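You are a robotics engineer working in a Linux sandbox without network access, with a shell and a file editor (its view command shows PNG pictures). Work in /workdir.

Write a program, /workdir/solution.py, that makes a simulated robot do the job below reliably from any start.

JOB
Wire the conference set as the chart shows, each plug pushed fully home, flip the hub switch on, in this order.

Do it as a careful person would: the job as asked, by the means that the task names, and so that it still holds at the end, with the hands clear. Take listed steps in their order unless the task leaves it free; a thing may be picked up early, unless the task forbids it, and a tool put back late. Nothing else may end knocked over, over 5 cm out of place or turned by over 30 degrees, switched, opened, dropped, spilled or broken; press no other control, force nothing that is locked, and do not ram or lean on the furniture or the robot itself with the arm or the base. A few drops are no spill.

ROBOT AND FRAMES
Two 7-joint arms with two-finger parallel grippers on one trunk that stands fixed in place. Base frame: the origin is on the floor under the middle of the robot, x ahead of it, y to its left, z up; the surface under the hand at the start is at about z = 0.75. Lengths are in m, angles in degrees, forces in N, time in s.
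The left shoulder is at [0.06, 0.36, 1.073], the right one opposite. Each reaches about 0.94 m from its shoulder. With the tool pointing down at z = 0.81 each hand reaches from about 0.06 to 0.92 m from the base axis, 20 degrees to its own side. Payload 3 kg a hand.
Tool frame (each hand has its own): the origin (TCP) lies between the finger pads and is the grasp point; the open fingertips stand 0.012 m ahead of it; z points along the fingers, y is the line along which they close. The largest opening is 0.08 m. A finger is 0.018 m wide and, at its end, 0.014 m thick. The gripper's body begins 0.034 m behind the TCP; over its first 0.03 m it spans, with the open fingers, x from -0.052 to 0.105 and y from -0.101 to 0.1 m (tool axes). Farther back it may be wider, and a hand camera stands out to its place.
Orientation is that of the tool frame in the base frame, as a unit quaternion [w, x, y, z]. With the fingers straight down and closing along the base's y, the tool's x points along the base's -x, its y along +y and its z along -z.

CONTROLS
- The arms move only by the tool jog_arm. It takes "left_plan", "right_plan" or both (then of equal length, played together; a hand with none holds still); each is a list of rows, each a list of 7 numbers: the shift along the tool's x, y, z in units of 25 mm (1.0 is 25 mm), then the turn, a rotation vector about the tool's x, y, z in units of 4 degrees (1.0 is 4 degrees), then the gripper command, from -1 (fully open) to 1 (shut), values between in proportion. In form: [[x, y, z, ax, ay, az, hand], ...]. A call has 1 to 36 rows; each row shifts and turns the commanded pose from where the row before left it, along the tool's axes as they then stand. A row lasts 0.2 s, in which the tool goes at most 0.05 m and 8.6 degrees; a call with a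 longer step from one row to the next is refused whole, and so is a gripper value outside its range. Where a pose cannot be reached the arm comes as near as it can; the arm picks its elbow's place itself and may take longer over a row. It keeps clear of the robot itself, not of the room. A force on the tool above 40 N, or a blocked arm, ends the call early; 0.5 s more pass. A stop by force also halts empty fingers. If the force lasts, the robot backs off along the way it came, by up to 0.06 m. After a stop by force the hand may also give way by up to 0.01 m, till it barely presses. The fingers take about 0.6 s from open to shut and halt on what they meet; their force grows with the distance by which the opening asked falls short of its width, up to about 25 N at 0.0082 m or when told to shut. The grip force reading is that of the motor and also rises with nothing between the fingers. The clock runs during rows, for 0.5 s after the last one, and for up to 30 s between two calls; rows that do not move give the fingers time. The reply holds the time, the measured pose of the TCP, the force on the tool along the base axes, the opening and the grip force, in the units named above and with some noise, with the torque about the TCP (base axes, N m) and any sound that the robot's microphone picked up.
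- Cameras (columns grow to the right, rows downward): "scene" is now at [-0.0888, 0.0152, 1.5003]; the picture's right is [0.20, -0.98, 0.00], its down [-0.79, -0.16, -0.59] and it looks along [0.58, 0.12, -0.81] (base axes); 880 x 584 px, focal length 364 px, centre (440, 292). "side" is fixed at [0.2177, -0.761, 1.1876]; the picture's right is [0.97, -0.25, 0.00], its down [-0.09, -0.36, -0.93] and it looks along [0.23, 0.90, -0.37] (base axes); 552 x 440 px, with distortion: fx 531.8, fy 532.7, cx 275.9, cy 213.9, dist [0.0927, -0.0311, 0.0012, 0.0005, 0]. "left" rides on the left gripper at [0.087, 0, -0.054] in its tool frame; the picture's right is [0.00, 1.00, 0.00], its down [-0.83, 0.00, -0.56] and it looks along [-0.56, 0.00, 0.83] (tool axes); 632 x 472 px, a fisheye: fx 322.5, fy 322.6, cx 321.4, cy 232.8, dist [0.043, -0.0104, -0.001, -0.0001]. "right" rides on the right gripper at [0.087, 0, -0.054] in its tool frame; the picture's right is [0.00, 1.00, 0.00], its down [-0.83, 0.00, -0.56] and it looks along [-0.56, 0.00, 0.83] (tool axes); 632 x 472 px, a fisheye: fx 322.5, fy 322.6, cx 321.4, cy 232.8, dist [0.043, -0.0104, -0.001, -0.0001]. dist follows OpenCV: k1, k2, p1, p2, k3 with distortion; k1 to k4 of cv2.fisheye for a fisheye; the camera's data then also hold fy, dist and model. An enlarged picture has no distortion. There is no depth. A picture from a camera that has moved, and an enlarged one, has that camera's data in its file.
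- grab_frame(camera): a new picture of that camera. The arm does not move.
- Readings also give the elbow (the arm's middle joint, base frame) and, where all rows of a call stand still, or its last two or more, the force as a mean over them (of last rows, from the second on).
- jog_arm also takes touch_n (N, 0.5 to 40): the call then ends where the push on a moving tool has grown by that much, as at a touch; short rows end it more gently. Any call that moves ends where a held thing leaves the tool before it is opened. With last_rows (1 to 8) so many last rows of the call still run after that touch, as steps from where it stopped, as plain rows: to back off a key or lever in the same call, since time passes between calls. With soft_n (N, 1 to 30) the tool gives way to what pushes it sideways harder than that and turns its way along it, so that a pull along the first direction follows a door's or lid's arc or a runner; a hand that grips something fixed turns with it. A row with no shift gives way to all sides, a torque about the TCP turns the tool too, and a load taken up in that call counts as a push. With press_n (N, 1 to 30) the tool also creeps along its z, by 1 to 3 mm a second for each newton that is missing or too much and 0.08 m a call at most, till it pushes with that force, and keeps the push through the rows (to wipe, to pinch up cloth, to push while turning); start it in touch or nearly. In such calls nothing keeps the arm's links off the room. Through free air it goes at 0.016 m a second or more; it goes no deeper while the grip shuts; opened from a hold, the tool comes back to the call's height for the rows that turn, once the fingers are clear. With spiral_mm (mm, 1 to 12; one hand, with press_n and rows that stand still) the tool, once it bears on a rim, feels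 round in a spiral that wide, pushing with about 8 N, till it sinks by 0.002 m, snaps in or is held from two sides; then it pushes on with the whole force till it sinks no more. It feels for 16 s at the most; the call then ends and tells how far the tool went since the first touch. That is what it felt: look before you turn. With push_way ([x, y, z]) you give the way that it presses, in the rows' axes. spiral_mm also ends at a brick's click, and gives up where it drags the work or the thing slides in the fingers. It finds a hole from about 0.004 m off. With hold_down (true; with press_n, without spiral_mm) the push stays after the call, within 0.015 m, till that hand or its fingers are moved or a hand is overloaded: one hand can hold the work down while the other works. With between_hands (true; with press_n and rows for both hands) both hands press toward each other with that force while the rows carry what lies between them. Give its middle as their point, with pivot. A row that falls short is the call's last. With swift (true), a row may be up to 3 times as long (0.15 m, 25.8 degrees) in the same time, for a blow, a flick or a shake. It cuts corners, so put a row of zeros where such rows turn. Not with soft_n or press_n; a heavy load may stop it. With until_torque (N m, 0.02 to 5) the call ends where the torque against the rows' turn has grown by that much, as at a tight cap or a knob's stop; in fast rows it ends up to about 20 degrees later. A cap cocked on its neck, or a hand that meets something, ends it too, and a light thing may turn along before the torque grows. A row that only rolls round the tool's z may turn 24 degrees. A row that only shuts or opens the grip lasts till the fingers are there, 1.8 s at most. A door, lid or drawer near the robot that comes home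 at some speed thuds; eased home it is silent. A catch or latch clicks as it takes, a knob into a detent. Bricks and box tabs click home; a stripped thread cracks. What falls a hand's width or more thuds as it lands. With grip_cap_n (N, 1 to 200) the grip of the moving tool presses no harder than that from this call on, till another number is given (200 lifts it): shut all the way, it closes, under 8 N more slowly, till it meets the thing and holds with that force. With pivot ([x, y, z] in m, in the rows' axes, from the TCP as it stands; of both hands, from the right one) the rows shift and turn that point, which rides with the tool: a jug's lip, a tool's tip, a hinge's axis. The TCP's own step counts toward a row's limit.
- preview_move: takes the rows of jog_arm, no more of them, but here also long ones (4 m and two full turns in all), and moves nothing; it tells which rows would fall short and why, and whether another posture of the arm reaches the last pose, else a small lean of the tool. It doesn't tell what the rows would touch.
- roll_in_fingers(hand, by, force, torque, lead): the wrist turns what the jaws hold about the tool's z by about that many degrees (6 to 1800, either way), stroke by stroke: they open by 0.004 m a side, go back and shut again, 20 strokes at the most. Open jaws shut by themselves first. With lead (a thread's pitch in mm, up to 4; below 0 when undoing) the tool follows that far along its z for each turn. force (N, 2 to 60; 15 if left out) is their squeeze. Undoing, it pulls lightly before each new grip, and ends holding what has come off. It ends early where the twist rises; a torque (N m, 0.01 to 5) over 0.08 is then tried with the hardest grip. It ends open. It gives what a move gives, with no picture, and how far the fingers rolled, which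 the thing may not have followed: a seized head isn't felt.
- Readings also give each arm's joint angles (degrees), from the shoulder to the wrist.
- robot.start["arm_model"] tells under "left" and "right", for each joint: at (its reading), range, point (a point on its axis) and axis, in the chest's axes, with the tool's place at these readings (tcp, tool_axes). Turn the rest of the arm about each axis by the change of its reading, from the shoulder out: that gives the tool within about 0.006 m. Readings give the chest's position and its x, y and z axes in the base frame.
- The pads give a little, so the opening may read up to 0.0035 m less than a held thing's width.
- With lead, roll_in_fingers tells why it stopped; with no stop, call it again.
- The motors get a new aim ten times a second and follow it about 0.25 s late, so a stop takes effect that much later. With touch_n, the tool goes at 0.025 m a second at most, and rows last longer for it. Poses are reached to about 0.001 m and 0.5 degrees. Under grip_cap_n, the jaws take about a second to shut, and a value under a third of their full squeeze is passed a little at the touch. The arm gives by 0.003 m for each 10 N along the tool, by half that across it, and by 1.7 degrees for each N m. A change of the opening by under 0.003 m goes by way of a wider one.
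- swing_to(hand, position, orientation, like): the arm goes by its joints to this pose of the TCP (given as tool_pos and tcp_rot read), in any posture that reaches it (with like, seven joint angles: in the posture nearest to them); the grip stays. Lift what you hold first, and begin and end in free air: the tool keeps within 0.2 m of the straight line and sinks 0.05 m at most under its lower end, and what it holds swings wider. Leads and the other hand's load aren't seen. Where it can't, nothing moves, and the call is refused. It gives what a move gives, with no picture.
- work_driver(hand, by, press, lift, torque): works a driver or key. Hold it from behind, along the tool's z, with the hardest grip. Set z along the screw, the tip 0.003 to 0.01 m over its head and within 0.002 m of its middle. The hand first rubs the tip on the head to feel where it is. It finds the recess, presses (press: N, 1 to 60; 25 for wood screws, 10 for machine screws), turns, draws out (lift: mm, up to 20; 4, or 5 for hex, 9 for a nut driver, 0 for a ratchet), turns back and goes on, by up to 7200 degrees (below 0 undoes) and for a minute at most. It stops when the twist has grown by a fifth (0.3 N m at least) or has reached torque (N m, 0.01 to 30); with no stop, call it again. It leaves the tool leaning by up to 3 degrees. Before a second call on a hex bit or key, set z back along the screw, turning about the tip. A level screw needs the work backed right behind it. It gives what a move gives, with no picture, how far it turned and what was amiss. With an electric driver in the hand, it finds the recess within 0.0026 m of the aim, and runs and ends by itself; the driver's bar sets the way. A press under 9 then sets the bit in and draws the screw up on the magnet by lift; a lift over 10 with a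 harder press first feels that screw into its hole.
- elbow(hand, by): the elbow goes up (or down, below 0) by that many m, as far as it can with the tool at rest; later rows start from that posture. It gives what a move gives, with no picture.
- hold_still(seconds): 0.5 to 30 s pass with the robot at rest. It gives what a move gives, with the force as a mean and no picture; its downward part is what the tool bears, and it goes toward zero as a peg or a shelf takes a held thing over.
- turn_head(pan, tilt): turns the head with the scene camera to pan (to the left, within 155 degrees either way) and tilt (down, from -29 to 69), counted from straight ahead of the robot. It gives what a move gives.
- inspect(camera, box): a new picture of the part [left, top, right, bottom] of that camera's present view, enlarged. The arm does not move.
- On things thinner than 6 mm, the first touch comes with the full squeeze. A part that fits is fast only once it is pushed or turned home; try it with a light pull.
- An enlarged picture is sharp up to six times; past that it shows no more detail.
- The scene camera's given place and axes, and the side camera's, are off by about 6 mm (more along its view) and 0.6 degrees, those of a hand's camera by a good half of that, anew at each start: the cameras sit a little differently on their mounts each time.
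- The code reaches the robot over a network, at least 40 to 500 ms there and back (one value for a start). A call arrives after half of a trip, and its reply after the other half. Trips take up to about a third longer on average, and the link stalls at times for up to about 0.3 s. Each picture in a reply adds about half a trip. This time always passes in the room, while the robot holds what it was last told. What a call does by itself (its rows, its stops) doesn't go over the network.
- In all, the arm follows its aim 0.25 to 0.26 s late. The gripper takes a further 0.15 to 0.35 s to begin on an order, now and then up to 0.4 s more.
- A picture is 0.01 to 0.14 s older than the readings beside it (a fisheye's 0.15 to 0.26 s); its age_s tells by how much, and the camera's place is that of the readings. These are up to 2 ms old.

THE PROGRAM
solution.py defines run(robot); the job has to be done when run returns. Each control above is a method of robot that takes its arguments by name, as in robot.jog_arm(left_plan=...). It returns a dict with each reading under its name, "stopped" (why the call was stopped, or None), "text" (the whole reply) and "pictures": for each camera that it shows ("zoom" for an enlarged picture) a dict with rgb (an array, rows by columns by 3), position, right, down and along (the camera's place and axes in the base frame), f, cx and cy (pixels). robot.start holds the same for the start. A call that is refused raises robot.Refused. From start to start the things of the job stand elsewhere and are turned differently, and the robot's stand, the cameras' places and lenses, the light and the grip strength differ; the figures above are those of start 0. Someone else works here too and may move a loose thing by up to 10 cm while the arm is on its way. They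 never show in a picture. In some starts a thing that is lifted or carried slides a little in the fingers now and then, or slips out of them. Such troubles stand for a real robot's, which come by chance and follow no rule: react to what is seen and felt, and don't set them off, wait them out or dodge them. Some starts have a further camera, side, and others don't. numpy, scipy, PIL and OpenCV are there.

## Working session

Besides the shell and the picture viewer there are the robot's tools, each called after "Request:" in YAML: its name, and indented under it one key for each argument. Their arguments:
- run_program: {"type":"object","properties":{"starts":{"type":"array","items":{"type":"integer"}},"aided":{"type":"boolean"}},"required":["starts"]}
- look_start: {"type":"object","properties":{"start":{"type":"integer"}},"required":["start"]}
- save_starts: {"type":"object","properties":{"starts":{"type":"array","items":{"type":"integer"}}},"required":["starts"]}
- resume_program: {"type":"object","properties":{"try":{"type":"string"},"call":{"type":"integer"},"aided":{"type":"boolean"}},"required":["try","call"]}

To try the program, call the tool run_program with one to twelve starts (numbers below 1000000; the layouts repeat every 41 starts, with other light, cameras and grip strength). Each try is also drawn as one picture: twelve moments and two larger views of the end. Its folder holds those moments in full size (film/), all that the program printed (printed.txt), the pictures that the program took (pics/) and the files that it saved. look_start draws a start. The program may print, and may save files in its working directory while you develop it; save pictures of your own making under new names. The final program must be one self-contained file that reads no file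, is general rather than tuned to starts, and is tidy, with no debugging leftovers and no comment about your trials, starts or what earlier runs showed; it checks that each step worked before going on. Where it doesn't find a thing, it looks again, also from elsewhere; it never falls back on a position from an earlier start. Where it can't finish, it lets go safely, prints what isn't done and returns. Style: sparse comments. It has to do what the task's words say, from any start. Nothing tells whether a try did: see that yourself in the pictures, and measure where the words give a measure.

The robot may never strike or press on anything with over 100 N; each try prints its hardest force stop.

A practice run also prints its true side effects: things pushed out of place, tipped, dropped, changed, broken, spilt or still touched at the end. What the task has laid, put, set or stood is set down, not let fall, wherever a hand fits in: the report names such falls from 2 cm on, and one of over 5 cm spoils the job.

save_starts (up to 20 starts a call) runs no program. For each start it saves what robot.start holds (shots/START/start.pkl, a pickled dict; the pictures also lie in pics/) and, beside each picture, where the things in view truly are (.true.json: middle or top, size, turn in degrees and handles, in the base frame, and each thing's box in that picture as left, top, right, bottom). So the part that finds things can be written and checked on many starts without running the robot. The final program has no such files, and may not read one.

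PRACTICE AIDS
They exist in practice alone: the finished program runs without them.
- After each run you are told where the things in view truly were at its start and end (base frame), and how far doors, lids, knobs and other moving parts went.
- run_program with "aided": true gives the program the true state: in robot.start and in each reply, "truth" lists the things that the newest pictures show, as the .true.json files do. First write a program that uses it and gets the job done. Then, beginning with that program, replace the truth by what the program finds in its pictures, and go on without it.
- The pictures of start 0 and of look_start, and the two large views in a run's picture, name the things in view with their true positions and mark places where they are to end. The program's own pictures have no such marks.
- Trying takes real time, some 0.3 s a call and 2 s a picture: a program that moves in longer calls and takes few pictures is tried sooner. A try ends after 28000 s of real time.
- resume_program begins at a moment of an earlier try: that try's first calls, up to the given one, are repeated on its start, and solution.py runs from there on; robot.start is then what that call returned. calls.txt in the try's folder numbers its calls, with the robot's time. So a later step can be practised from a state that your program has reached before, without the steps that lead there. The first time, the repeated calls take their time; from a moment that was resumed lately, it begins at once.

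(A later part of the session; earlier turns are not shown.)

```bash
cd /workdir && cat src/10_base.py src/50_arm.py src/60_bench.py
```

```text
"""Wires the conference set lead by lead, checks every plug, then switches the hub on."""
from collections import Counter, namedtuple
from copy import copy
from functools import cache
from itertools import product

import cv2
import numpy as np
from scipy import ndimage
from scipy.optimize import least_squares
from scipy.sparse import coo_matrix
from scipy.sparse.csgraph import dijkstra
from scipy.spatial.transform import Rotation

MM = 0.001
TABLE = 0.75
UP = np.array([0.0, 0.0, 1.0])
SOCKET_HEIGHT = 32 * MM
HUB_PITCH = 38 * MM

# Sizes in mm. The chart gives each lead the sockets of its own colour; slot counts leftward from the hub's middle.
Kind = namedtuple("Kind", "slot width height pin hole")
KINDS = {
    "black": Kind(2, 12, 12, 9, (3.3,)),
    "white": Kind(1, 17, 10, 9, (6.6, 2.9)),
    "red": Kind(0, 12, 12, 14, (2.3,)),
    "blue": Kind(-1, 12, 12, 14, (2.3,)),
    "green": Kind(-2, 16, 13, 13, (6.5, 4.7)),
}
HALF_BODY = 14 * MM
PLUG_RADIUS = 36 * MM
LEAD_LENGTH = 0.51

# A plug (middle of its body), a socket (middle of its mouth) or the power block (middle of its top).
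Sighting = namedtuple("Sighting", "point yaw score")


def heading(yaw):
    return np.array([np.cos(np.radians(yaw)), np.sin(np.radians(yaw)), 0.0])


def bearing(way):
    return np.degrees(np.arctan2(way[1], way[0]))


def wrap(angle):
    return (angle + 180) % 360 - 180


def frame(yaw, pitch=0.0, roll=0.0):
    """Axes ahead, left and up of a thing; pitch raises its nose."""
    return Rotation.from_euler("ZYX", [yaw, -pitch, roll], degrees=True).as_matrix()


def tool_axes(yaw=0.0, pitch=0.0):
    """Fingers down with the camera behind them; pitch leans the fingers ahead."""
    return frame(yaw, pitch) @ np.diag([-1.0, 1.0, -1.0])


def at_height(point, z):
    return np.array([point[0], point[1], z])


def box_corners(xs, ys, zs):
    return np.array([(x, y, z) for x in xs for y in ys for z in zs], float)


class View:
    """A picture with the place and the axes (right, down, along) of its camera."""

    def __init__(self, picture, position=None, axes=None):
        self.picture = picture
        self.rgb = picture["rgb"].astype(np.float32)
        self.position = np.asarray(picture["position"] if position is None else position, float)
        self.axes = np.column_stack([picture[k] for k in ("right", "down", "along")]) if axes is None else axes
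        self.focal = np.array([picture["f"], picture.get("fy", picture["f"])])
        self.centre = np.array([picture["cx"], picture["cy"]]) - 0.5
        self.clear = np.pad(np.ones(np.array(self.rgb.shape[:2]) - 2, np.float32), 1)

    def project(self, points):
        return self.to_pixels((np.asarray(points) - self.position) @ self.axes)

    def to_pixels(self, local):
        if self.picture.get("model") == "fisheye":
            radius = np.linalg.norm(local[..., :2], axis=-1, keepdims=True) + 1e-12
            angle = np.arctan2(radius, local[..., 2:])
            bent = angle * (1 + sum(k * angle ** (2 * i + 2) for i, k in enumerate(self.picture["dist"])))
            return self.centre + self.focal * local[..., :2] * bent / radius
        return self.centre + self.focal * local[..., :2] / np.maximum(local[..., 2:], 1e-3)

    def at_pixels(self, pixels, image=None):
        grid = np.clip(pixels, -1e4, 1e4).astype(np.float32)
        return cv2.remap(self.rgb if image is None else image, grid[..., 0], grid[..., 1], cv2.INTER_LINEAR,
                         borderMode=cv2.BORDER_REPLICATE)

    def sample(self, points, cell):
        """Colours at a grid of points that lie `cell` apart."""
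        reach = np.linalg.norm(points.reshape(-1, 3).mean(0) - self.position)
        blur = 0.4 * cell * self.focal[0] / reach
        return self.at_pixels(self.project(points), cv2.GaussianBlur(self.rgb, (0, 0), blur) if blur > 0.5 else None)

    def shows(self, points):
        pixels = np.clip(self.project(points), 0, np.array(self.clear.shape[::-1]) - 1).round().astype(int)
        return self.clear[pixels[..., 1], pixels[..., 0]] > 0

    def hide(self, corners):
        outline = cv2.convexHull(np.clip(self.project(corners), -1e4, 1e4).astype(np.int32))
        cv2.fillConvexPoly(self.clear, outline, 0)

    def slide_to(self, point, z):
        """The point at height z that is seen in the same direction."""
        ray = point - self.position
        return self.position + ray * (z - self.position[2]) / ray[..., 2:]


def tones(rgb):
    """Log brightness and two colour axes, which shade leaves nearly alone."""
    total = rgb.sum(-1) + 24
    return np.stack([np.log(total), 2.5 * (rgb[..., 0] - rgb[..., 1]) / total,
                     1.5 * (2 * rgb[..., 2] - rgb[..., 0] - rgb[..., 1]) / total], -1).astype(np.float32)


def strongest(response, offsets):
    """Place and height of the peak in each row."""
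    rows = np.arange(len(response))
    best = np.clip(response.argmax(1), 1, len(offsets) - 2)
    low, mid, high = (response[rows, best + k] for k in (-1, 0, 1))
    shift = np.clip(0.5 * (high - low) / np.maximum(2 * mid - low - high, 1e-6), -1, 1)
    return offsets[best] + shift * (offsets[1] - offsets[0]), mid


def slopes(view, image, pixels, normals, span):
    """Slope of the image along each normal, within span pixels of its point."""
    offsets = np.arange(-span - 1, span + 1.01, 0.5)
    tangents = normals[:, ::-1] * [1, -1]
    lines = pixels[:, None] + offsets[:, None] * normals[:, None]
    values = np.mean([view.at_pixels(lines + k * tangents[:, None], image) for k in (-2, -1, 0, 1, 2)], axis=0)
    return 2 * ndimage.gaussian_filter1d(values, 2.0, axis=1, order=1, mode="nearest"), offsets


def pixel_normals(start, end):
    along = end - start
    return along[:, ::-1] * [1, -1] / (np.linalg.norm(along, axis=1, keepdims=True) + 1e-9)


class Arm:
    """One arm with its gripper and camera; keeps track of the commanded pose."""

    def __init__(self, robot, side):
        self.robot, self.side = robot, side
        self.sign = 1 if side == "left" else -1
        self.reply = robot.start
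        self.aim, self.aim_axes = self.position, self.axes
        self.width = self.opening
        self.mount = MOUNT_PLACE, MOUNT_AXES
        self.linkage = Linkage(robot.start["arm_model"][side], robot.start["chest position"])
        self.table, self.felt_table = TABLE, False
        self.snapped = False

    @property
    def position(self):
        return np.array(self.reply[self.side + "_tool_pos"])

    @property
    def axes(self):
        return Rotation.from_quat(np.roll(self.reply[self.side + "_tcp_rot"], -1)).as_matrix()

    @property
    def force(self):
        return np.array(self.reply[self.side + "_wrist_force"])

    @property
    def opening(self):
        return self.reply[self.side + "_opening"]

    @property
    def joints(self):
        return np.array(self.reply[self.side + "_joint angles"])

    def follow(self, path, width=None, step=0.04, still=0, **options):
        """Goes through the poses (place, axes); tells whether it got to the end."""
        if width is not None:
            self.width = width
        grip = float(np.clip(1 - self.width / 0.04, -1, 1))
        rows = []
        for place, axes in between([(self.aim, self.aim_axes)] + path, step):
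            turn = Rotation.from_matrix(self.aim_axes.T @ axes).as_rotvec(degrees=True)
            rows.append([*(self.aim_axes.T @ (place - self.aim) / 0.025).tolist(), *(turn / 4).tolist(), grip])
            self.aim, self.aim_axes = place, axes
        rows += [[0, 0, 0, 0, 0, 0, grip]] * still
        for first in range(0, len(rows), 36):
            self.reply = self.robot.jog_arm(**{self.side + "_plan": rows[first:first + 36]}, **options)
            self.snapped |= "snap" in self.reply["text"]
            if self.reply["stopped"]:
                break
        if self.reply["stopped"] or "out of reach" in self.reply["text"]:
            self.aim, self.aim_axes = self.position, self.axes
        return not self.reply["stopped"]

    def swing(self, place, axes, posture, splits=2):
        """Goes to a pose by the joints; a way that is refused is taken in halves."""
        turn = Rotation.from_matrix([self.aim_axes, axes])
        try:
            self.reply = self.robot.swing_to(hand=self.side, position=place.tolist(), like=posture.tolist(),
                                             orientation=np.roll(turn[1].as_quat(), 1).tolist())
        except self.robot.Refused:
            if not splits:
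                return self.go(place, axes)
            return (self.swing((self.aim + place) / 2, turn.mean().as_matrix(), (self.joints + posture) / 2, splits - 1)
                    and self.swing(place, axes, posture, splits - 1))
        self.aim, self.aim_axes = (self.position, self.axes) if self.reply["stopped"] else (place, axes)
        return not self.reply["stopped"]

    def go(self, place, axes=None, **options):
        return self.follow([(np.asarray(place, float), self.aim_axes if axes is None else axes)], **options)

    def shift(self, by, **options):
        return self.go(self.aim + by, **options)

    def set_width(self, width):
        self.follow([], width=width, still=1)

    def close_in(self, path, way):
        """Ends a path slowly along a way, so that friction evens out, and notes how far the tool stays off to the side."""
        place, axes = path[-1]
        if not self.follow(path[:-1] + [(place - back * MM * way, axes) for back in (9, 6, 4, 2, 0)], step=0.02):
            return False
        error = self.position - place
        self.aim = place + 0.7 * (error - way * (error @ way))
        return True

    def view_of(self, picture):
        axes = View(picture).axes @ MOUNT_AXES.T
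        view = View(picture, self.position + axes @ self.mount[0], axes @ self.mount[1])
        inner = self.opening / 2 / MM
        parts = [box_corners((-10, 10), (inner - 1, inner + 15), (-7, 11)),
                 np.vstack([box_corners((-10, 10), (inner + 7, inner + 16), [-6]),
                            box_corners((-11.5, 11.5), (inner + 14, inner + 27), (-21, -36))])]
        for part in parts + [p * [1, -1, 1] for p in parts] + [box_corners((-80, 20), (-100, 100), (-33, -50))]:
            view.hide(self.position + part @ axes.T * MM)
        return view

    def look(self, point=None, radius=None):
        if point is None:
            return self.view_of(self.robot.grab_frame(camera=self.side)["pictures"][self.side])
        whole = View(self.robot.start["pictures"][self.side], self.position + self.axes @ self.mount[0],
                     self.axes @ self.mount[1])
        half = whole.focal[0] * np.arctan(radius / np.linalg.norm(point - whole.position))
        return self.view_of(zoom(self.robot, self.side, whole, whole.project(point) + [[-half], [half]]))

    def calibrate(self):
        mount = fit_mount(self.look(self.position, self.opening / 2 + 0.022).picture, self.opening)
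        self.mount = mount or self.mount
        return mount is not None


def zoom(robot, camera, whole, pixels):
    size = np.array(whole.rgb.shape[1::-1])
    low = np.clip(pixels.min(0), 0, size - 30)
    high = np.clip(pixels.max(0), low + 30, size)
    return robot.inspect(camera=camera, box=[int(v) for v in (*low, *high)])["pictures"]["zoom"]

# Boxes in mm (ahead, left, up) from the table under a socket.
BASE = ((0, 88), (-38, 38), (0, 56))
MICROPHONE = [BASE, ((50, 80), (-6, 6), (56, 140)), ((28, 62), (-12, 12), (140, 197))]
DEVICE_SHAPES = {"black": [BASE], "white": [BASE, ((19, 70), (-37, 37), (66, 122)), ((11, 19), (-14, 14), (80, 108))],
                 "red": MICROPHONE, "blue": MICROPHONE, "green": [((0, 88), (-70, 70), (0, 150))]}
HUB_SHAPE = [((0, 88), (-103, 103), (0, 56)), ((30, 44), (-72, -48), (56, 72))]
SEATED_PLUG = ((-48, 0), (-9, 9), (25, 39))
SIDE_WALL = 0.517
FRONT_EDGE = 0.252
BENCH_CELL = 1.5 * MM
TRACE_STEP = 5 * MM
ENDS = ("device", "hub")


class Bench:
    """Where the sockets, the loose plugs and the cables are."""

    def __init__(self, robot):
        self.robot = robot
        self.camera_error = np.zeros(6)
        self.whole = self.view = self.grid = self.hub = None
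        self.devices, self.loose, self.shares, self.cables, self.lines = {}, {}, {}, {}, {}
        self.empty, self.plugged = {}, set()

    @property
    def middle(self):
        return self.hub.point[1] if self.hub else 0.0

    @property
    def wall(self):
        return self.middle + SIDE_WALL

    @property
    def rear(self):
        """How far ahead the front of a device is when it stands at the rail."""
        return max(socket.point[0] for socket in (self.hub, *self.devices.values()))

    def on_table(self, points):
        return (points[..., 0] > FRONT_EDGE) & (np.abs(points[..., 1] - self.middle) < SIDE_WALL - 0.01)

    def socket(self, colour, end):
        if end == "device":
            return self.devices.get(colour)
        return self.hub._replace(point=self.hub.point + KINDS[colour].slot * HUB_PITCH * heading(self.hub.yaw + 90))

    def set_socket(self, colour, end, socket):
        if end == "device":
            self.devices[colour] = socket
        else:
            self.hub = socket._replace(point=socket.point - KINDS[colour].slot * HUB_PITCH * heading(socket.yaw + 90))

    def open_ends(self, colour):
        return [end for end in ENDS if (colour, end) not in self.plugged]

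    def solids(self, plugs=True):
        """Origin, axes and limits of each box that stands in the hand's way."""
        shapes = [(self.hub, HUB_SHAPE)] + [(socket, DEVICE_SHAPES[colour]) for colour, socket in self.devices.items()]
        shapes += [(self.socket(*port), [SEATED_PLUG]) for port in self.plugged if plugs]
        return [(at_height(socket.point, TABLE), frame(socket.yaw), np.array(box) * MM)
                for socket, boxes in shapes for box in boxes]

    def head_view(self, picture, error):
        view = View(picture)
        view.position = view.position + 8 * MM * error[:3]
        view.axes = Rotation.from_rotvec(0.01 * error[3:]).as_matrix() @ view.axes
        return view

    def look(self):
        if self.whole is None:
            self.robot.turn_head(pan=3, tilt=52)
            self.whole = View(self.robot.grab_frame(camera="scene")["pictures"]["scene"])
        corners = box_corners((0.29, 0.68), (self.middle - 0.48, self.middle + 0.48), [TABLE])
        self.read(self.head_view(zoom(self.robot, "scene", self.whole, self.whole.project(corners)), self.camera_error))

    def read(self, view):
        self.read_sockets(view)
        if self.hub:
            self.view = view
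            self.grid, self.shares, self.loose = self.read_leads(view)
            self.cables = {colour: long_parts(share) for colour, share in self.shares.items()}
            for colour, plugs in self.loose.items():
                if sum(plug.score > 0.62 for plug in plugs) > len(self.open_ends(colour)):
                    self.plugged.discard(max(((colour, end) for end in ENDS if (colour, end) in self.empty.keys() & self.plugged),
                                             key=self.empty.get, default=None))
                del plugs[len(self.open_ends(colour)):]
                line = self.lines[colour] = trace_lead(self, colour)
                plugs[:] = map(facing_away, plugs, (line, line[::-1]))

    def cable_at(self, colour, points):
        """How much these points in space are in line with a part of that lead."""
        return on_grid(self.cables[colour], self.grid, self.view.slide_to(points, self.grid[0, 0, 2]))

    def crosses_wired_lead(self, colour):
        wired = [self.lines[other] for other, _ in self.plugged if other != colour]
        return any((np.linalg.norm(line[:, None] - self.lines[colour], axis=2) < TRACE_STEP).any() for line in wired)

    def read_sockets(self, view):
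        found = {}
        for colour in KINDS:
            rough = [socket for x in (0.585, 0.5) for socket in scan_sockets(
                view, colour, np.array([x, self.middle, TABLE + SOCKET_HEIGHT]), [0], 0.56, 0.07, cell=1.0)]
            fits = [(fit_socket(view, colour, socket), socket.score) for socket in distinct(rough, 0.02)[:3] if socket.score > 0.66]
            found[colour] = [socket for socket, score in fits if socket.score > max(0.82, 1.62 - score)]
        votes = [(colour, socket, socket.point - [0, KINDS[colour].slot * HUB_PITCH, 0])
                 for colour in KINDS for socket in found[colour]]
        rows = [{colour: socket for colour, socket, other in votes if np.linalg.norm(other - middle) < 0.025}
                for _, _, middle in votes if not self.hub or np.linalg.norm(middle - self.hub.point) < 0.105]
        row = max(rows, key=len, default={})
        if len(row) < (1 if self.hub else 3):
            row = {}
        yaw = np.median([socket.yaw for socket in row.values()] or 0)
        seen = {(colour, "hub"): socket._replace(yaw=yaw) for colour, socket in row.items()}
        for colour in KINDS if row or self.hub else ():
            if others := [socket for socket in found[colour] if socket is not row.get(colour)]:
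                seen[colour, "device"] = others[0]
        self.empty = {port: socket.score for port, socket in seen.items()}
        for port, socket in seen.items():
            if port not in self.plugged:
                self.set_socket(*port, socket)

    def read_leads(self, view):
        for origin, axes, box in self.solids():
            view.hide(origin + box_corners(*(box + [-3 * MM, 3 * MM])) @ axes.T)
        grid = level_grid(np.array([0.42, self.middle, TABLE + 6 * MM]), 0, 0.19, 0.52, BENCH_CELL)
        shares = {colour: share * self.on_table(grid) for colour, share in lead_shares(view, grid, BENCH_CELL).items()}
        return grid, shares, {colour: [plug for plug in match_plugs(view, colour, grid, BENCH_CELL, share)[:2]
                                       if plug.score > 0.45] for colour, share in shares.items()}

    def align(self, hand_views):
        """Corrects the head camera by the plugs that the hand cameras see too."""
        pairs = [(far.point, near.point) for view in hand_views for colour, plugs in self.read_leads(view)[2].items()
                 for near in plugs for far in self.loose[colour] if np.linalg.norm(near.point - far.point) < 0.035]
        if pairs:
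            far, near = map(np.array, zip(*pairs))
            picture, pixels = self.view.picture, self.view.project(far)
            self.camera_error = least_squares(
                lambda x: np.r_[(self.head_view(picture, x).project(near) - pixels).ravel() / 3, x], np.zeros(6),
                loss="soft_l1").x
            self.read(self.head_view(picture, self.camera_error))


def long_parts(share):
    """A slightly widened mask of a lead, without specks."""
    labels, _ = ndimage.label(cv2.dilate(share, disc(10 * MM, BENCH_CELL)) > 0.4)
    areas = np.bincount(labels.ravel()) * BENCH_CELL ** 2
    return (labels > 0) & (areas[labels] > 0.0007)


def on_grid(image, grid, points):
    """Values of an image over a level grid at these points."""
    cells = (points - grid[0, 0])[..., :2] / (grid[1, 0, 0] - grid[0, 0, 0])
    return ndimage.map_coordinates(image.astype(np.float32), np.moveaxis(cells, -1, 0), order=1)
```

```bash
cd /workdir && cat src/65_trace.py src/70_plan.py src/72_tow.py
```

```text
def grid_graph(cost):
    """Joins each cell to its eight neighbours."""
    nodes = np.arange(cost.size).reshape(cost.shape)
    first, second = np.hstack([[a.ravel(), b.ravel()] for a, b in (
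        (nodes[1:], nodes[:-1]), (nodes[:, 1:], nodes[:, :-1]),
        (nodes[1:, 1:], nodes[:-1, :-1]), (nodes[1:, :-1], nodes[:-1, 1:]))])
    lengths = np.hypot(*np.subtract(np.divmod(first, cost.shape[1]), np.divmod(second, cost.shape[1])))
    return coo_matrix((lengths * (cost.flat[first] + cost.flat[second]) / 2, (first, second)), (cost.size,) * 2).tocsr()


def trace_lead(bench, colour):
    """Points along a lead, from a loose plug to its other end; none if it isn't seen."""
    points, share = bench.grid[::2, ::2], (bench.shares[colour] * bench.cables[colour])[::2, ::2]
    own = share.ravel() > 0.4
    if own.sum() < 20:
        return np.empty((0, 3))
    unseen = ~(bench.on_table(points) & bench.view.shows(points))
    toll = np.where(unseen, 1, np.where(sum(bench.cables.values())[::2, ::2], 5, 30))
    graph = grid_graph(2 * BENCH_CELL * (1 + toll * ramp(share, 0.6, 0.1)))
    points = points.reshape(-1, 3)

    def farthest(sources, limit):
        distance = dijkstra(graph, False, sources, min_only=True)
        return np.where(own & (distance < limit), distance, -1).argmax()

    def way(start, end):
        before, nodes = dijkstra(graph, False, end, return_predecessors=True)[1], [start]
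        while nodes[-1] != end:
            nodes.append(before[nodes[-1]])
        return nodes

    known = [plug.point for plug in bench.loose[colour]]
    known += [bench.view.slide_to(bench.socket(*port).point - [0.05, 0, 0], points[0, 2])
              for port in sorted(bench.plugged) if port[0] == colour]
    ends = [(np.linalg.norm(points - point, axis=1) + ~own).argmin() for point in known]
    while len(ends) < 2:
        ends.insert(0, farthest(ends or [ndimage.uniform_filter(share, 25).argmax()], 1.7 * LEAD_LENGTH))
    nodes = way(*ends)
    if len(nodes) * 2 * BENCH_CELL < LEAD_LENGTH / 2:
        bend = farthest(ends, 0.85 * LEAD_LENGTH)
        nodes = way(ends[0], bend) + way(bend, ends[1])
    line = ndimage.gaussian_filter1d(points[nodes], 2.5, axis=0, mode="nearest")
    run = np.r_[0, np.cumsum(np.linalg.norm(np.diff(line, axis=0), axis=1))]
    return np.column_stack([np.interp(np.arange(0, run[-1], TRACE_STEP), run, axis) for axis in line.T])


def facing_away(plug, line):
    """A plug points away from its cable."""
    backward = len(line) > 12 and (line[6:12].mean(0) - plug.point) @ heading(plug.yaw) > 0.02
    return plug._replace(yaw=wrap(plug.yaw + 180 * backward))


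REACH = 0.78
CRAMPED = 0.335
SNAGGED = 6
CARRY_HEIGHT = TABLE + 0.075
SAFE_HEIGHT = TABLE + 0.23
# The hand leans back from tall devices, and then holds a plug farther behind its front.
HOLDS = {0: 18 * MM, 8: 22 * MM, 14: 24 * MM, 20: 26 * MM, 25: 30 * MM}

# place and axes are the tool's, hold is its place from the plug's front; without a socket the plug is only moved.
Grip = namedtuple("Grip", "arm colour socket place axes pitch width hold style posture", defaults=[None])
# Paths that draw a lead out by its cable till it hangs free, and that lay it down again.
Tow = namedtuple("Tow", "arm cable draw lay posture")


def hand_points(width):
    """Points on the fingers, the gripper's body with its box and its camera, and the wrist, in the tool frame."""
    inner = width / 2 / MM
    turn = np.arange(8) * np.pi / 4
    return MM * np.vstack([
        box_corners((-9, 9), (-inner - 14, inner + 14), (10, -6)),
        box_corners((-11, 11), (-inner - 26, inner + 26), [-21]),
        *(box_corners((-30 + abs(y) / 13, 0, 30 - abs(y) / 13), [y], (-34, -60, -100)) for y in np.linspace(-104, 104, 15)),
        box_corners([-52], (-21, 0, 21), (-48, -69, -90)),
        box_corners((70, 105), (-25, 0, 25), (-42, -70)),
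        [(48 * np.cos(t), 48 * np.sin(t), z) for t in turn for z in (-125, -170)]])


def clearance(bench, place, axes, width, near=0.27, plugs=True):
    points = place + hand_points(width) @ axes.T
    gaps = [bench.wall - points[:, 1].max()]
    for origin, box_axes, box in bench.solids(plugs):
        if np.linalg.norm(origin[:2] - place[:2]) < near:
            beyond = np.abs((points - origin) @ box_axes - box.mean(1)) - np.ptp(box, axis=1) / 2
            gaps.append(beyond.max(1).min())
    return min(gaps)


def stretch(arm, point, yaw, pitch):
    """How far out the wrist is for this pose; infinite where the last joint can't turn so far."""
    out = point - 0.2 * tool_axes(yaw, pitch)[:, 2] - [0.06, 0.36 * arm.sign, 0]
    twist = arm.sign * (yaw - bearing(out))
    return np.hypot(out[0], out[1]) if -190 < twist < 105 and abs(yaw) < 150 else np.inf


def backed_off(bench, place, axes):
    """The place, drawn away from the wall and the devices till the hand has room."""
    place = np.minimum(place, [np.inf, bench.wall - 0.115, np.inf])
    for _ in range(12):
        place[0] -= 5 * MM * (clearance(bench, place, axes, 0.02) < 0.01)
    return place


def lift_path(bench, grip):
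    """Up, and round till the plug faces ahead."""
    raised, ahead = at_height(grip.place, CARRY_HEIGHT), tool_axes(0, grip.pitch)
    return [(grip.place + 5 * MM * UP, grip.axes), (raised, grip.axes),
            (backed_off(bench, np.minimum(raised, [0.49, 1, 1]), ahead), ahead)]


def sight_path(bench, grip, socket, side):
    """To where the hand camera sees a socket past the held plug."""
    axes = tool_axes(0, grip.pitch)
    place = backed_off(bench, at_height(socket.point + [-0.064, 0.045 * side, 0], TABLE + (122 + grip.pitch / 2) * MM), axes)
    return [(place - [0.025, 0, 0.022 + grip.pitch / 2 * MM], axes), (place, axes)]


def near_side(bench, grip, socket):
    """The side of a socket toward the held lead, from where its cable doesn't cross the view."""
    lead = np.vstack([bench.lines[grip.colour], grip.place])
    return 1 if socket.point[1] < min(lead[:, 1].mean(), bench.wall - 0.16) else -1


def entry_path(grip, socket):
    """To where the held plug's pin stands just before a socket."""
    way, axes = heading(socket.yaw), tool_axes(socket.yaw, grip.pitch)
    start = socket.point + frame(socket.yaw) @ grip.hold - (KINDS[grip.colour].pin + 5) * MM * way
    return [(start - 0.014 * way + 0.025 * UP, axes), (start, axes)]


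def exit_path(place, axes):
    """From a seated plug up and back, away from the devices."""
    back = heading(bearing(axes[:, 0]))
    return [(place + up * UP + far * back, axes) for up, far in ((0.03, 0.008), (0.06, 0.03), (SAFE_HEIGHT - place[2], 0.045))]


def from_above(path):
    """A path with the way down to it and the way up from it."""
    first, last = ((at_height(place, SAFE_HEIGHT), axes) for place, axes in (path[0], path[-1]))
    return [first, *path, last]


def route(bench, grip):
    """The poses that a grip commits the arm to."""
    path = [(grip.place, grip.axes)] + lift_path(bench, grip)
    if grip.socket:
        path += sight_path(bench, grip, grip.socket, near_side(bench, grip, grip.socket)) + entry_path(grip, grip.socket)
        path += exit_path(path[-1][0] + 0.015 * heading(grip.socket.yaw), path[-1][1])
    return from_above(path)


def find_strands(bench, view, colour, plug, drift):
    """Points near a plug where both views allow a strand that the fingers must not catch."""
    grid = level_grid(plug.point, 0, 0.09, 0.09, MM)
    shares = lead_shares(view, grid, MM)
    axes, kind = frame(plug.yaw), KINDS[colour]
    local = level_grid(np.array([-0.01, 0, 0]), 0, 0.04, 0.04, 2 * MM).reshape(-1, 3)

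    def seen(other, height):
        points = at_height(plug.point, TABLE + height * MM) + local @ axes.T
        share = on_grid(shares[other], grid, view.slide_to(points, plug.point[2]))
        return (share > 0.5) & (bench.cable_at(other, points - drift) > 0.5), points

    own = np.abs(local[:, 1]) < (kind.width / 2 + 8) * MM
    top = (np.abs(local[:, 1]) < (kind.width / 2 - 1) * MM) & (np.abs(local[:, 0]) < HALF_BODY)
    strands = []
    for other in KINDS:
        if other == colour:
            here, points = seen(other, 3)
            strands.append(points[here & ~own])
            continue
        highest = 32 if len(bench.open_ends(other)) < 2 else 14 if (seen(other, kind.height)[0] & top).sum() > 3 else 2
        for height in range(2, highest + 1, 6):
            here, points = seen(other, height)
            room = bench.hub.point[0] - points[:, 0]
            strands.append(points[here & (height <= np.interp(room, [0.1, 0.2], [32, 14]))
                                  & (height >= np.interp(room, [0.05, 0.11], [20, 0]) * (highest > 14))])
    bodies = box_corners(*(np.arange(-h, h + 1, 2) * MM for h in (20, 6, 4)))
    strands += [other.point + drift + bodies @ frame(other.yaw).T for plugs in bench.loose.values() for other in plugs
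                if 0.012 < np.linalg.norm(other.point + drift - plug.point) < 0.13]
    return np.vstack(strands)


def snagging(strands, place, axes, width):
    """Cost of the strands that the fingers would straddle or press down on coming to this place."""
    local = np.abs((strands - place) @ axes[:, :2]) / MM
    near = ramp(local[:, 0], 13, 9) * (strands[:, 2] > place[2] - 13.5 * MM)
    beyond = local[:, 1] - width / 2 / MM
    return 12 * np.tanh((near * ramp(beyond, 3, 0)).sum() / 4) + 3 * np.tanh((near * ramp(beyond, 17, 13)).sum() / 60)


def seating_cost(bench, arm, colour, end, pitch):
    """How badly the hand, leaning so, fits in once the plug is home and has pushed the device back to the rail."""
    socket, pushed = bench.socket(colour, end), copy(bench)
    socket, pushed.devices = socket._replace(point=np.r_[bench.rear, socket.point[1:]]), dict(bench.devices)
    pushed.set_socket(colour, end, socket)
    seat = socket.point - HOLDS[pitch] * heading(socket.yaw) + 9 * MM * UP
    out = stretch(arm, seat, socket.yaw, pitch)
    own, others = (clearance(pushed, seat, tool_axes(socket.yaw, pitch), 0.01, near) for near in (0.05, 0.27))
    if out > REACH or own < MM:
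        return np.inf
    return 2 * out + 3 * ramp(others, 6 * MM, 0) + 3 * ramp(others, 0, -20 * MM)


def grip_poses(bench, arm, colour, plug, end):
    """Cost and grip for each way of setting the fingers on a plug that the room allows."""
    kind = KINDS[colour]
    uses = [(8, None, pitch) for pitch in (0, 8, 20)]
    uses += [(seating_cost(bench, arm, colour, end, pitch), bench.socket(colour, end), pitch) for pitch in HOLDS if end]
    turns = [(0, 10)] + [(turn, 7) for turn in (0, -10, 10, -20, 20)]
    for (cost, goal, pitch), (turn, spare), roll in product(uses, turns, (0, -8, 8)):
        yaw, slant, tilt = wrap(plug.yaw + turn), np.radians(abs(turn)), np.sin(np.radians(abs(roll)))
        width = (kind.width + spare + 18 * np.sin(slant)) / np.cos(slant) * MM
        upright = frame(yaw, 0, roll)
        axes = upright @ tool_axes(0, pitch)
        height = tip_depth(pitch) + (width / 2 + 0.01) * tilt
        middle = at_height(plug.point + (HALF_BODY - HOLDS[pitch]) * heading(plug.yaw), arm.table + kind.height / 2 * MM)
        place = middle + upright[:, 2] * (arm.table + height - middle[2]) / upright[2, 2]
        out = stretch(arm, place, yaw, pitch)
        if cost < np.inf and out < REACH and (gap := clearance(bench, place, axes, width)) > 0:
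            hold = np.array([-HOLDS[pitch], 0, height - (kind.height + kind.width * tilt) / 2 * MM])
            yield (cost + pitch / 15 + abs(turn) / 8 + abs(roll) / 5 - spare / 4 + 4 * ramp(gap, 8 * MM, -2 * MM) + out,
                   Grip(arm, colour, goal, place, axes, pitch, width, hold, (goal is None, pitch, turn)))


def tip_depth(pitch):
    """How far the fingertips stand below the tool's origin."""
    return (12.3 * np.cos(np.radians(pitch)) + 8 * np.sin(np.radians(pitch))) * MM


def best_grip(bench, arms, colour, plug, end, tried, strands=np.empty((0, 3))):
    """The cheapest grip that catches no other strand; None if there is none."""
    options = [(cost + snag + 2.5 * tried[grip.style] + 2 * tried[grip.socket is None], grip)
               for arm in arms for cost, grip in grip_poses(bench, arm, colour, plug, end)
               if (snag := snagging(strands, grip.place, grip.axes, grip.width)) < SNAGGED]
    postures, best, least = {}, None, np.inf
    for cost, grip in sorted(options, key=lambda option: option[0]):
        if cost > least:
            break
        if (grip.arm, grip.style) not in postures:
            postures[grip.arm, grip.style] = grip.arm.linkage.easiest_posture(route(bench, grip), bench.wall)
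        strain, posture = postures[grip.arm, grip.style]
        if cost + strain < least:
            best, least = grip._replace(posture=posture), cost + strain
    return best


def boot_hold(pitch):
    """How far behind a plug's front the fingers close on its boot."""
    return (42 + pitch / 6) * MM


def nearer_arm(bench, arms, socket):
    return arms[int(socket.point[1] < bench.middle + 0.12)]


def boot_grip(bench, arms, colour, end):
    """The most upright grip behind a seated plug that leaves the hand room to push it."""
    socket, width = bench.socket(colour, end), (KINDS[colour].width + 7) * MM
    arm = nearer_arm(bench, arms, socket)
    for pitch in (0, 8, 14, 20, 25):
        place = at_height(socket.point - boot_hold(pitch) * heading(socket.yaw), arm.table + SOCKET_HEIGHT + 3 * MM)
        axes = tool_axes(socket.yaw, pitch)
        if clearance(bench, place + [8 * MM, 0, 0], axes, width, plugs=False) > 2 * MM or pitch == 25:
            strain, posture = arm.linkage.easiest_posture(from_above([(place, axes)]), bench.wall)
            if strain < np.inf:
                return Grip(arm, colour, socket, place, axes, pitch, width, None, None, posture)
    return None


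def pairings(bench, colour):
    """The open ends with their plugs, best first, so that the lead neither crosses itself nor covers its other plug."""
    ends, plugs = bench.open_ends(colour), bench.loose[colour]
    if len(ends) == 1 or len(plugs) == 1:
        return [(end, plugs[0]) for end in ends]
    ends.sort(key=lambda end: bench.socket(colour, end).point[1])
    plugs = sorted(plugs, key=lambda plug: plug.point[1])
    spans = [side * (bench.socket(colour, end).point[1] - other.point[1])
             for side, end, other in zip((-1, 1), ends, plugs[::-1])]
    first = np.argmin(spans) if min(spans) > 0.06 else np.argmax(spans)
    return [(ends[i], plugs[i]) for i in (first, 1 - first)]


def crowding(bench, colour, points):
    """From 0 where fingers have room around these points to 1 where other leads lie on them."""
    others = sum(mask for other, mask in bench.cables.items() if other != colour)
    return ramp(on_grid(ndimage.distance_transform_edt(others == 0) * BENCH_CELL, bench.grid, points), 0.04, 0)


def free_spot(bench, grip, wanted):
    """A place near the wanted one where a held plug can lie with room for the fingers."""
    spots = box_corners(np.arange(0.39, 0.481, 0.01), wanted[1] + np.arange(-0.08, 0.081, 0.01), [TABLE])
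    costs = 0.3 * crowding(bench, grip.colour, spots[:, None] + np.outer([-0.01, 0, 0.01], heading(0))).mean(1)
    costs += np.linalg.norm((spots - wanted)[:, :2], axis=1)
    costs += [stretch(grip.arm, spot, 0, grip.pitch) > REACH or spot[1] > bench.wall - 0.12 for spot in spots]
    return spots[costs.argmin()]


CABLE_OPENING = 14 * MM
# Where a lowered plug comes to lie, from the place where it first touches the table.
LANDING = box_corners((-0.055, -0.04, -0.025), (-0.01, 0.01), [0])


def fit_cable(view, colour, guess):
    """Refines the place and heading of a stretch of cable."""
    grid = level_grid(guess.point, 0, 0.045, 0.045, MM)
    share = lead_shares(view, grid, MM)[colour]
    found = []
    for yaw in guess.yaw + np.arange(-24, 25, 3):
        strip = level_grid(guess.point, yaw, 0.012, 0.02, MM)
        scores = ndimage.correlate1d(on_grid(share, grid, strip).mean(0), np.r_[-1, -1, 0, 0, 0, 2, 2, 2, 0, 0, 0, -1, -1] / 6)
        found.append(Sighting(strip[len(strip) // 2, scores.argmax()], yaw, scores.max()))
    return max(found, key=lambda cable: cable.score)


def cable_grips(bench, colour, tried):
    """Cost, place with its heading toward the plug that would hang lowest, and that plug's drop, for each free stretch."""
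    line, whole = bench.lines[colour], len(bench.open_ends(colour)) == 2
    others = [points for other, points in bench.lines.items() if other != colour]
    for i in range(12, len(line) - 12, 2):
        near, far, yaw = i * TRACE_STEP, (len(line) - i) * TRACE_STEP, bearing(line[i - 2] - line[i + 2])
        along, aside, _ = np.abs((np.vstack(others + [line[:i - 10], line[i + 10:]]) - line[i]) @ frame(yaw)).T
        gap = np.maximum(along - 9 * MM, aside - CABLE_OPENING / 2 - 14 * MM).min()
        if gap > 0 and on_grid(bench.shares[colour], bench.grid, line[i - 1:i + 2]).min() > 0.2 and (whole or near < 0.2):
            cost = 12 * (abs(near - far) if whole else near) + 4 * ramp(gap, 9 * MM, 0)
            cost += 3 * sum(np.linalg.norm((place - line[i])[:2]) < 0.025 for place in tried)
            hang = (max(near, far) if whole else near) + max(LEAD_LENGTH - near - far, 0) / 2
            yield cost, Sighting(line[i], yaw + 180 * (whole and far > near), 1.0), hang


def lay_path(table, spot, way, long, short):
    """Down and back from over a spot with both hanging strands taut, so that they lie straight and drop off the fingers."""
    spot, back = at_height(spot, table + 0.018), -heading(way)
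    arc = [spot + (long - short + (short - 0.02) * np.sin(angle)) * back + short * np.cos(angle) * UP
           for angle in np.radians(np.linspace(0, 80, 6))]
    return [spot + (long + 0.035) * UP, spot + (long + 0.005) * UP] + arc


def tether(bench, colour, point, hang):
    """The point, drawn toward a lead's seated plug till the cable from there to the hand is slack."""
    for end in set(ENDS) - set(bench.open_ends(colour)):
        out = point - bench.socket(colour, end).point + [0.04, 0, 0]
        radius = np.sqrt(max((LEAD_LENGTH - 0.06 - hang) ** 2 - out[2] ** 2, 0.1 ** 2))
        point = point - at_height(out, 0) * max(1 - radius / np.hypot(*out[:2]), 0)
    return point


def lay_spots(bench, colour, landing, ways):
    """Costs, places and headings for laying a lead down, so that there is room where its plugs may land (from the place)."""
    wanted = np.mean([(bench.socket(colour, end) or bench.hub).point[1] for end in bench.open_ends(colour)])
    options = box_corners(np.arange(0.37, 0.511, 0.02), bench.middle + np.arange(-0.4, 0.391, 0.015), ways)
    spots, ways = options * [1, 1, 0] + TABLE * UP, options[:, 2]
    points = spots[:, None] + landing @ Rotation.from_rotvec(np.outer(-ways, UP), degrees=True).as_matrix()
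    crowd, ahead = crowding(bench, colour, points), points[..., 0]
    costs = 4 * (crowd.mean(1) + crowd.max(1)) + 3 * np.abs(points[..., 1].mean(1) - wanted) + np.abs(ways) / 45
    costs += 5 * ramp(ahead.min(1), 0.44, 0.3) ** 2 + 3 * ramp(ahead.max(1) + np.abs(ways) * MM, 0.51, 0.56)
    costs += 10 * ramp(np.abs(points[..., 1] - bench.middle).max(1), 0.38, 0.42)
    return [(costs[i], spots[i], ways[i]) for i in costs.argsort()[:600] if ahead[i].min() > 0.3]


def has_room(bench, arm, place, yaw):
    return CRAMPED < stretch(arm, place, yaw, 0) < REACH and clearance(bench, place, tool_axes(yaw), CABLE_OPENING) > 4 * MM


def draw_path(bench, arm, colour, place, axes, hang, above):
    """Up and away from the plugs, so that they slide out from under other leads; a lead that slips falls on the table."""
    line = bench.lines[colour]
    hanging = line if len(bench.open_ends(colour)) == 2 else line[:int(hang / TRACE_STEP)]
    away = 0.2 * hang * heading(bearing(place - hanging.mean(0)))
    path = [(place, axes)]
    for share, nearest in ((0.3, FRONT_EDGE + 0.04), (0.9, FRONT_EDGE + 0.08)):
        point = place + away + share * np.array([0, np.clip(above[1] - place[1], -hang / 3, hang / 3), hang])
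        point[0] = np.clip(point[0], nearest, 0.47)
        while stretch(arm, point, 0, 0) < CRAMPED:
            point[0] += 0.01
        path.append((backed_off(bench, tether(bench, colour, point, hang), axes), axes))
    return path


def tow_paths(bench, arm, colour, cable, hang, yaw):
    """Cost and paths of a tow for a hand that takes the cable at this heading; None if the arm can't make it."""
    place = at_height(cable.point, arm.table + tip_depth(0))
    if not has_room(bench, arm, place, yaw):
        return None
    facing, ahead, short, landing = cable.yaw, 0.03, hang, LANDING
    if len(bench.open_ends(colour)) == 2:
        side = np.copysign(1, (place - bench.lines[colour].mean(0)) @ heading(cable.yaw + 90))
        facing, ahead, short = cable.yaw - 90 * side, 0, np.clip(LEAD_LENGTH - hang, 0.06, hang)
        landing = np.vstack([LANDING + [back, left * side, 0]
                             for back, left in ((0, 0.025), (short - hang, -0.045), (short - hang, -0.085))])
    for cost, spot, way in lay_spots(bench, colour, landing, range(-90, 91, 15)):
        turned = wrap(yaw + way - facing)
        above, *lay = lay_path(arm.table, spot - ahead * heading(way), way, hang, short)
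        if (bench.on_table(lay[-1] + [0.025, 0, 0]) and abs(turned - yaw) < 175
                and np.allclose(tether(bench, colour, above, hang), above)
                and all(has_room(bench, arm, point, turned) for point in (lay[-1], lay[1], above))):
            draw = draw_path(bench, arm, colour, place, tool_axes(yaw), hang, above) + [(above, tool_axes(turned))]
            return cost + abs(turned - yaw) / 90, draw, [(point, tool_axes(turned)) for point in lay]
    return None


def best_tow(bench, arms, colour, tried):
    options = []
    for cost, cable, hang in sorted(cable_grips(bench, colour, tried), key=lambda option: option[0]):
        for arm, turn in product(arms, (0, 180)) if len(options) < 12 else ():
            if paths := tow_paths(bench, arm, colour, cable, hang, wrap(cable.yaw + turn)):
                options.append((cost + paths[0], arm, cable, *paths[1:]))
    best, least = None, np.inf
    for cost, arm, cable, draw, lay in sorted(options, key=lambda option: option[0]):
        if cost < least - 0.5:
            strain, posture = arm.linkage.easiest_posture(from_above(draw + lay), bench.wall)
            if cost + strain < least:
                best, least = Tow(arm, cable, draw, lay, posture), cost + strain
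    return best



def hoist_paths(bench, grip):
    """Paths that lift a lead clear of the others by a held plug, and that lower it into a loop on top of them."""
    arm, axes = grip.arm, tool_axes(0, grip.pitch)
    _, spot, _ = lay_spots(bench, grip.colour, np.vstack([LANDING + [0, left, 0] for left in (-0.02, 0.02)]), [0])[0]
    spot, top = at_height(spot, arm.table), LEAD_LENGTH + 0.03
    side = np.copysign(1, (grip.socket or bench.hub).point[1] - spot[1])
    draw = [np.array([0.44, arm.aim[1], arm.table + top / 2]), spot + [0.05, 0, top]]
    lay = spot + [(0.05, 0, top - 0.04), (-0.08, 0, top - 0.19), (-0.08, 0.09 * side, top - 0.3), (0, 0.11 * side, 0.08)]
    return [[(backed_off(bench, np.maximum(point, [0.39, -1, 0]), axes), axes) for point in path] for path in (draw, lay)]
```

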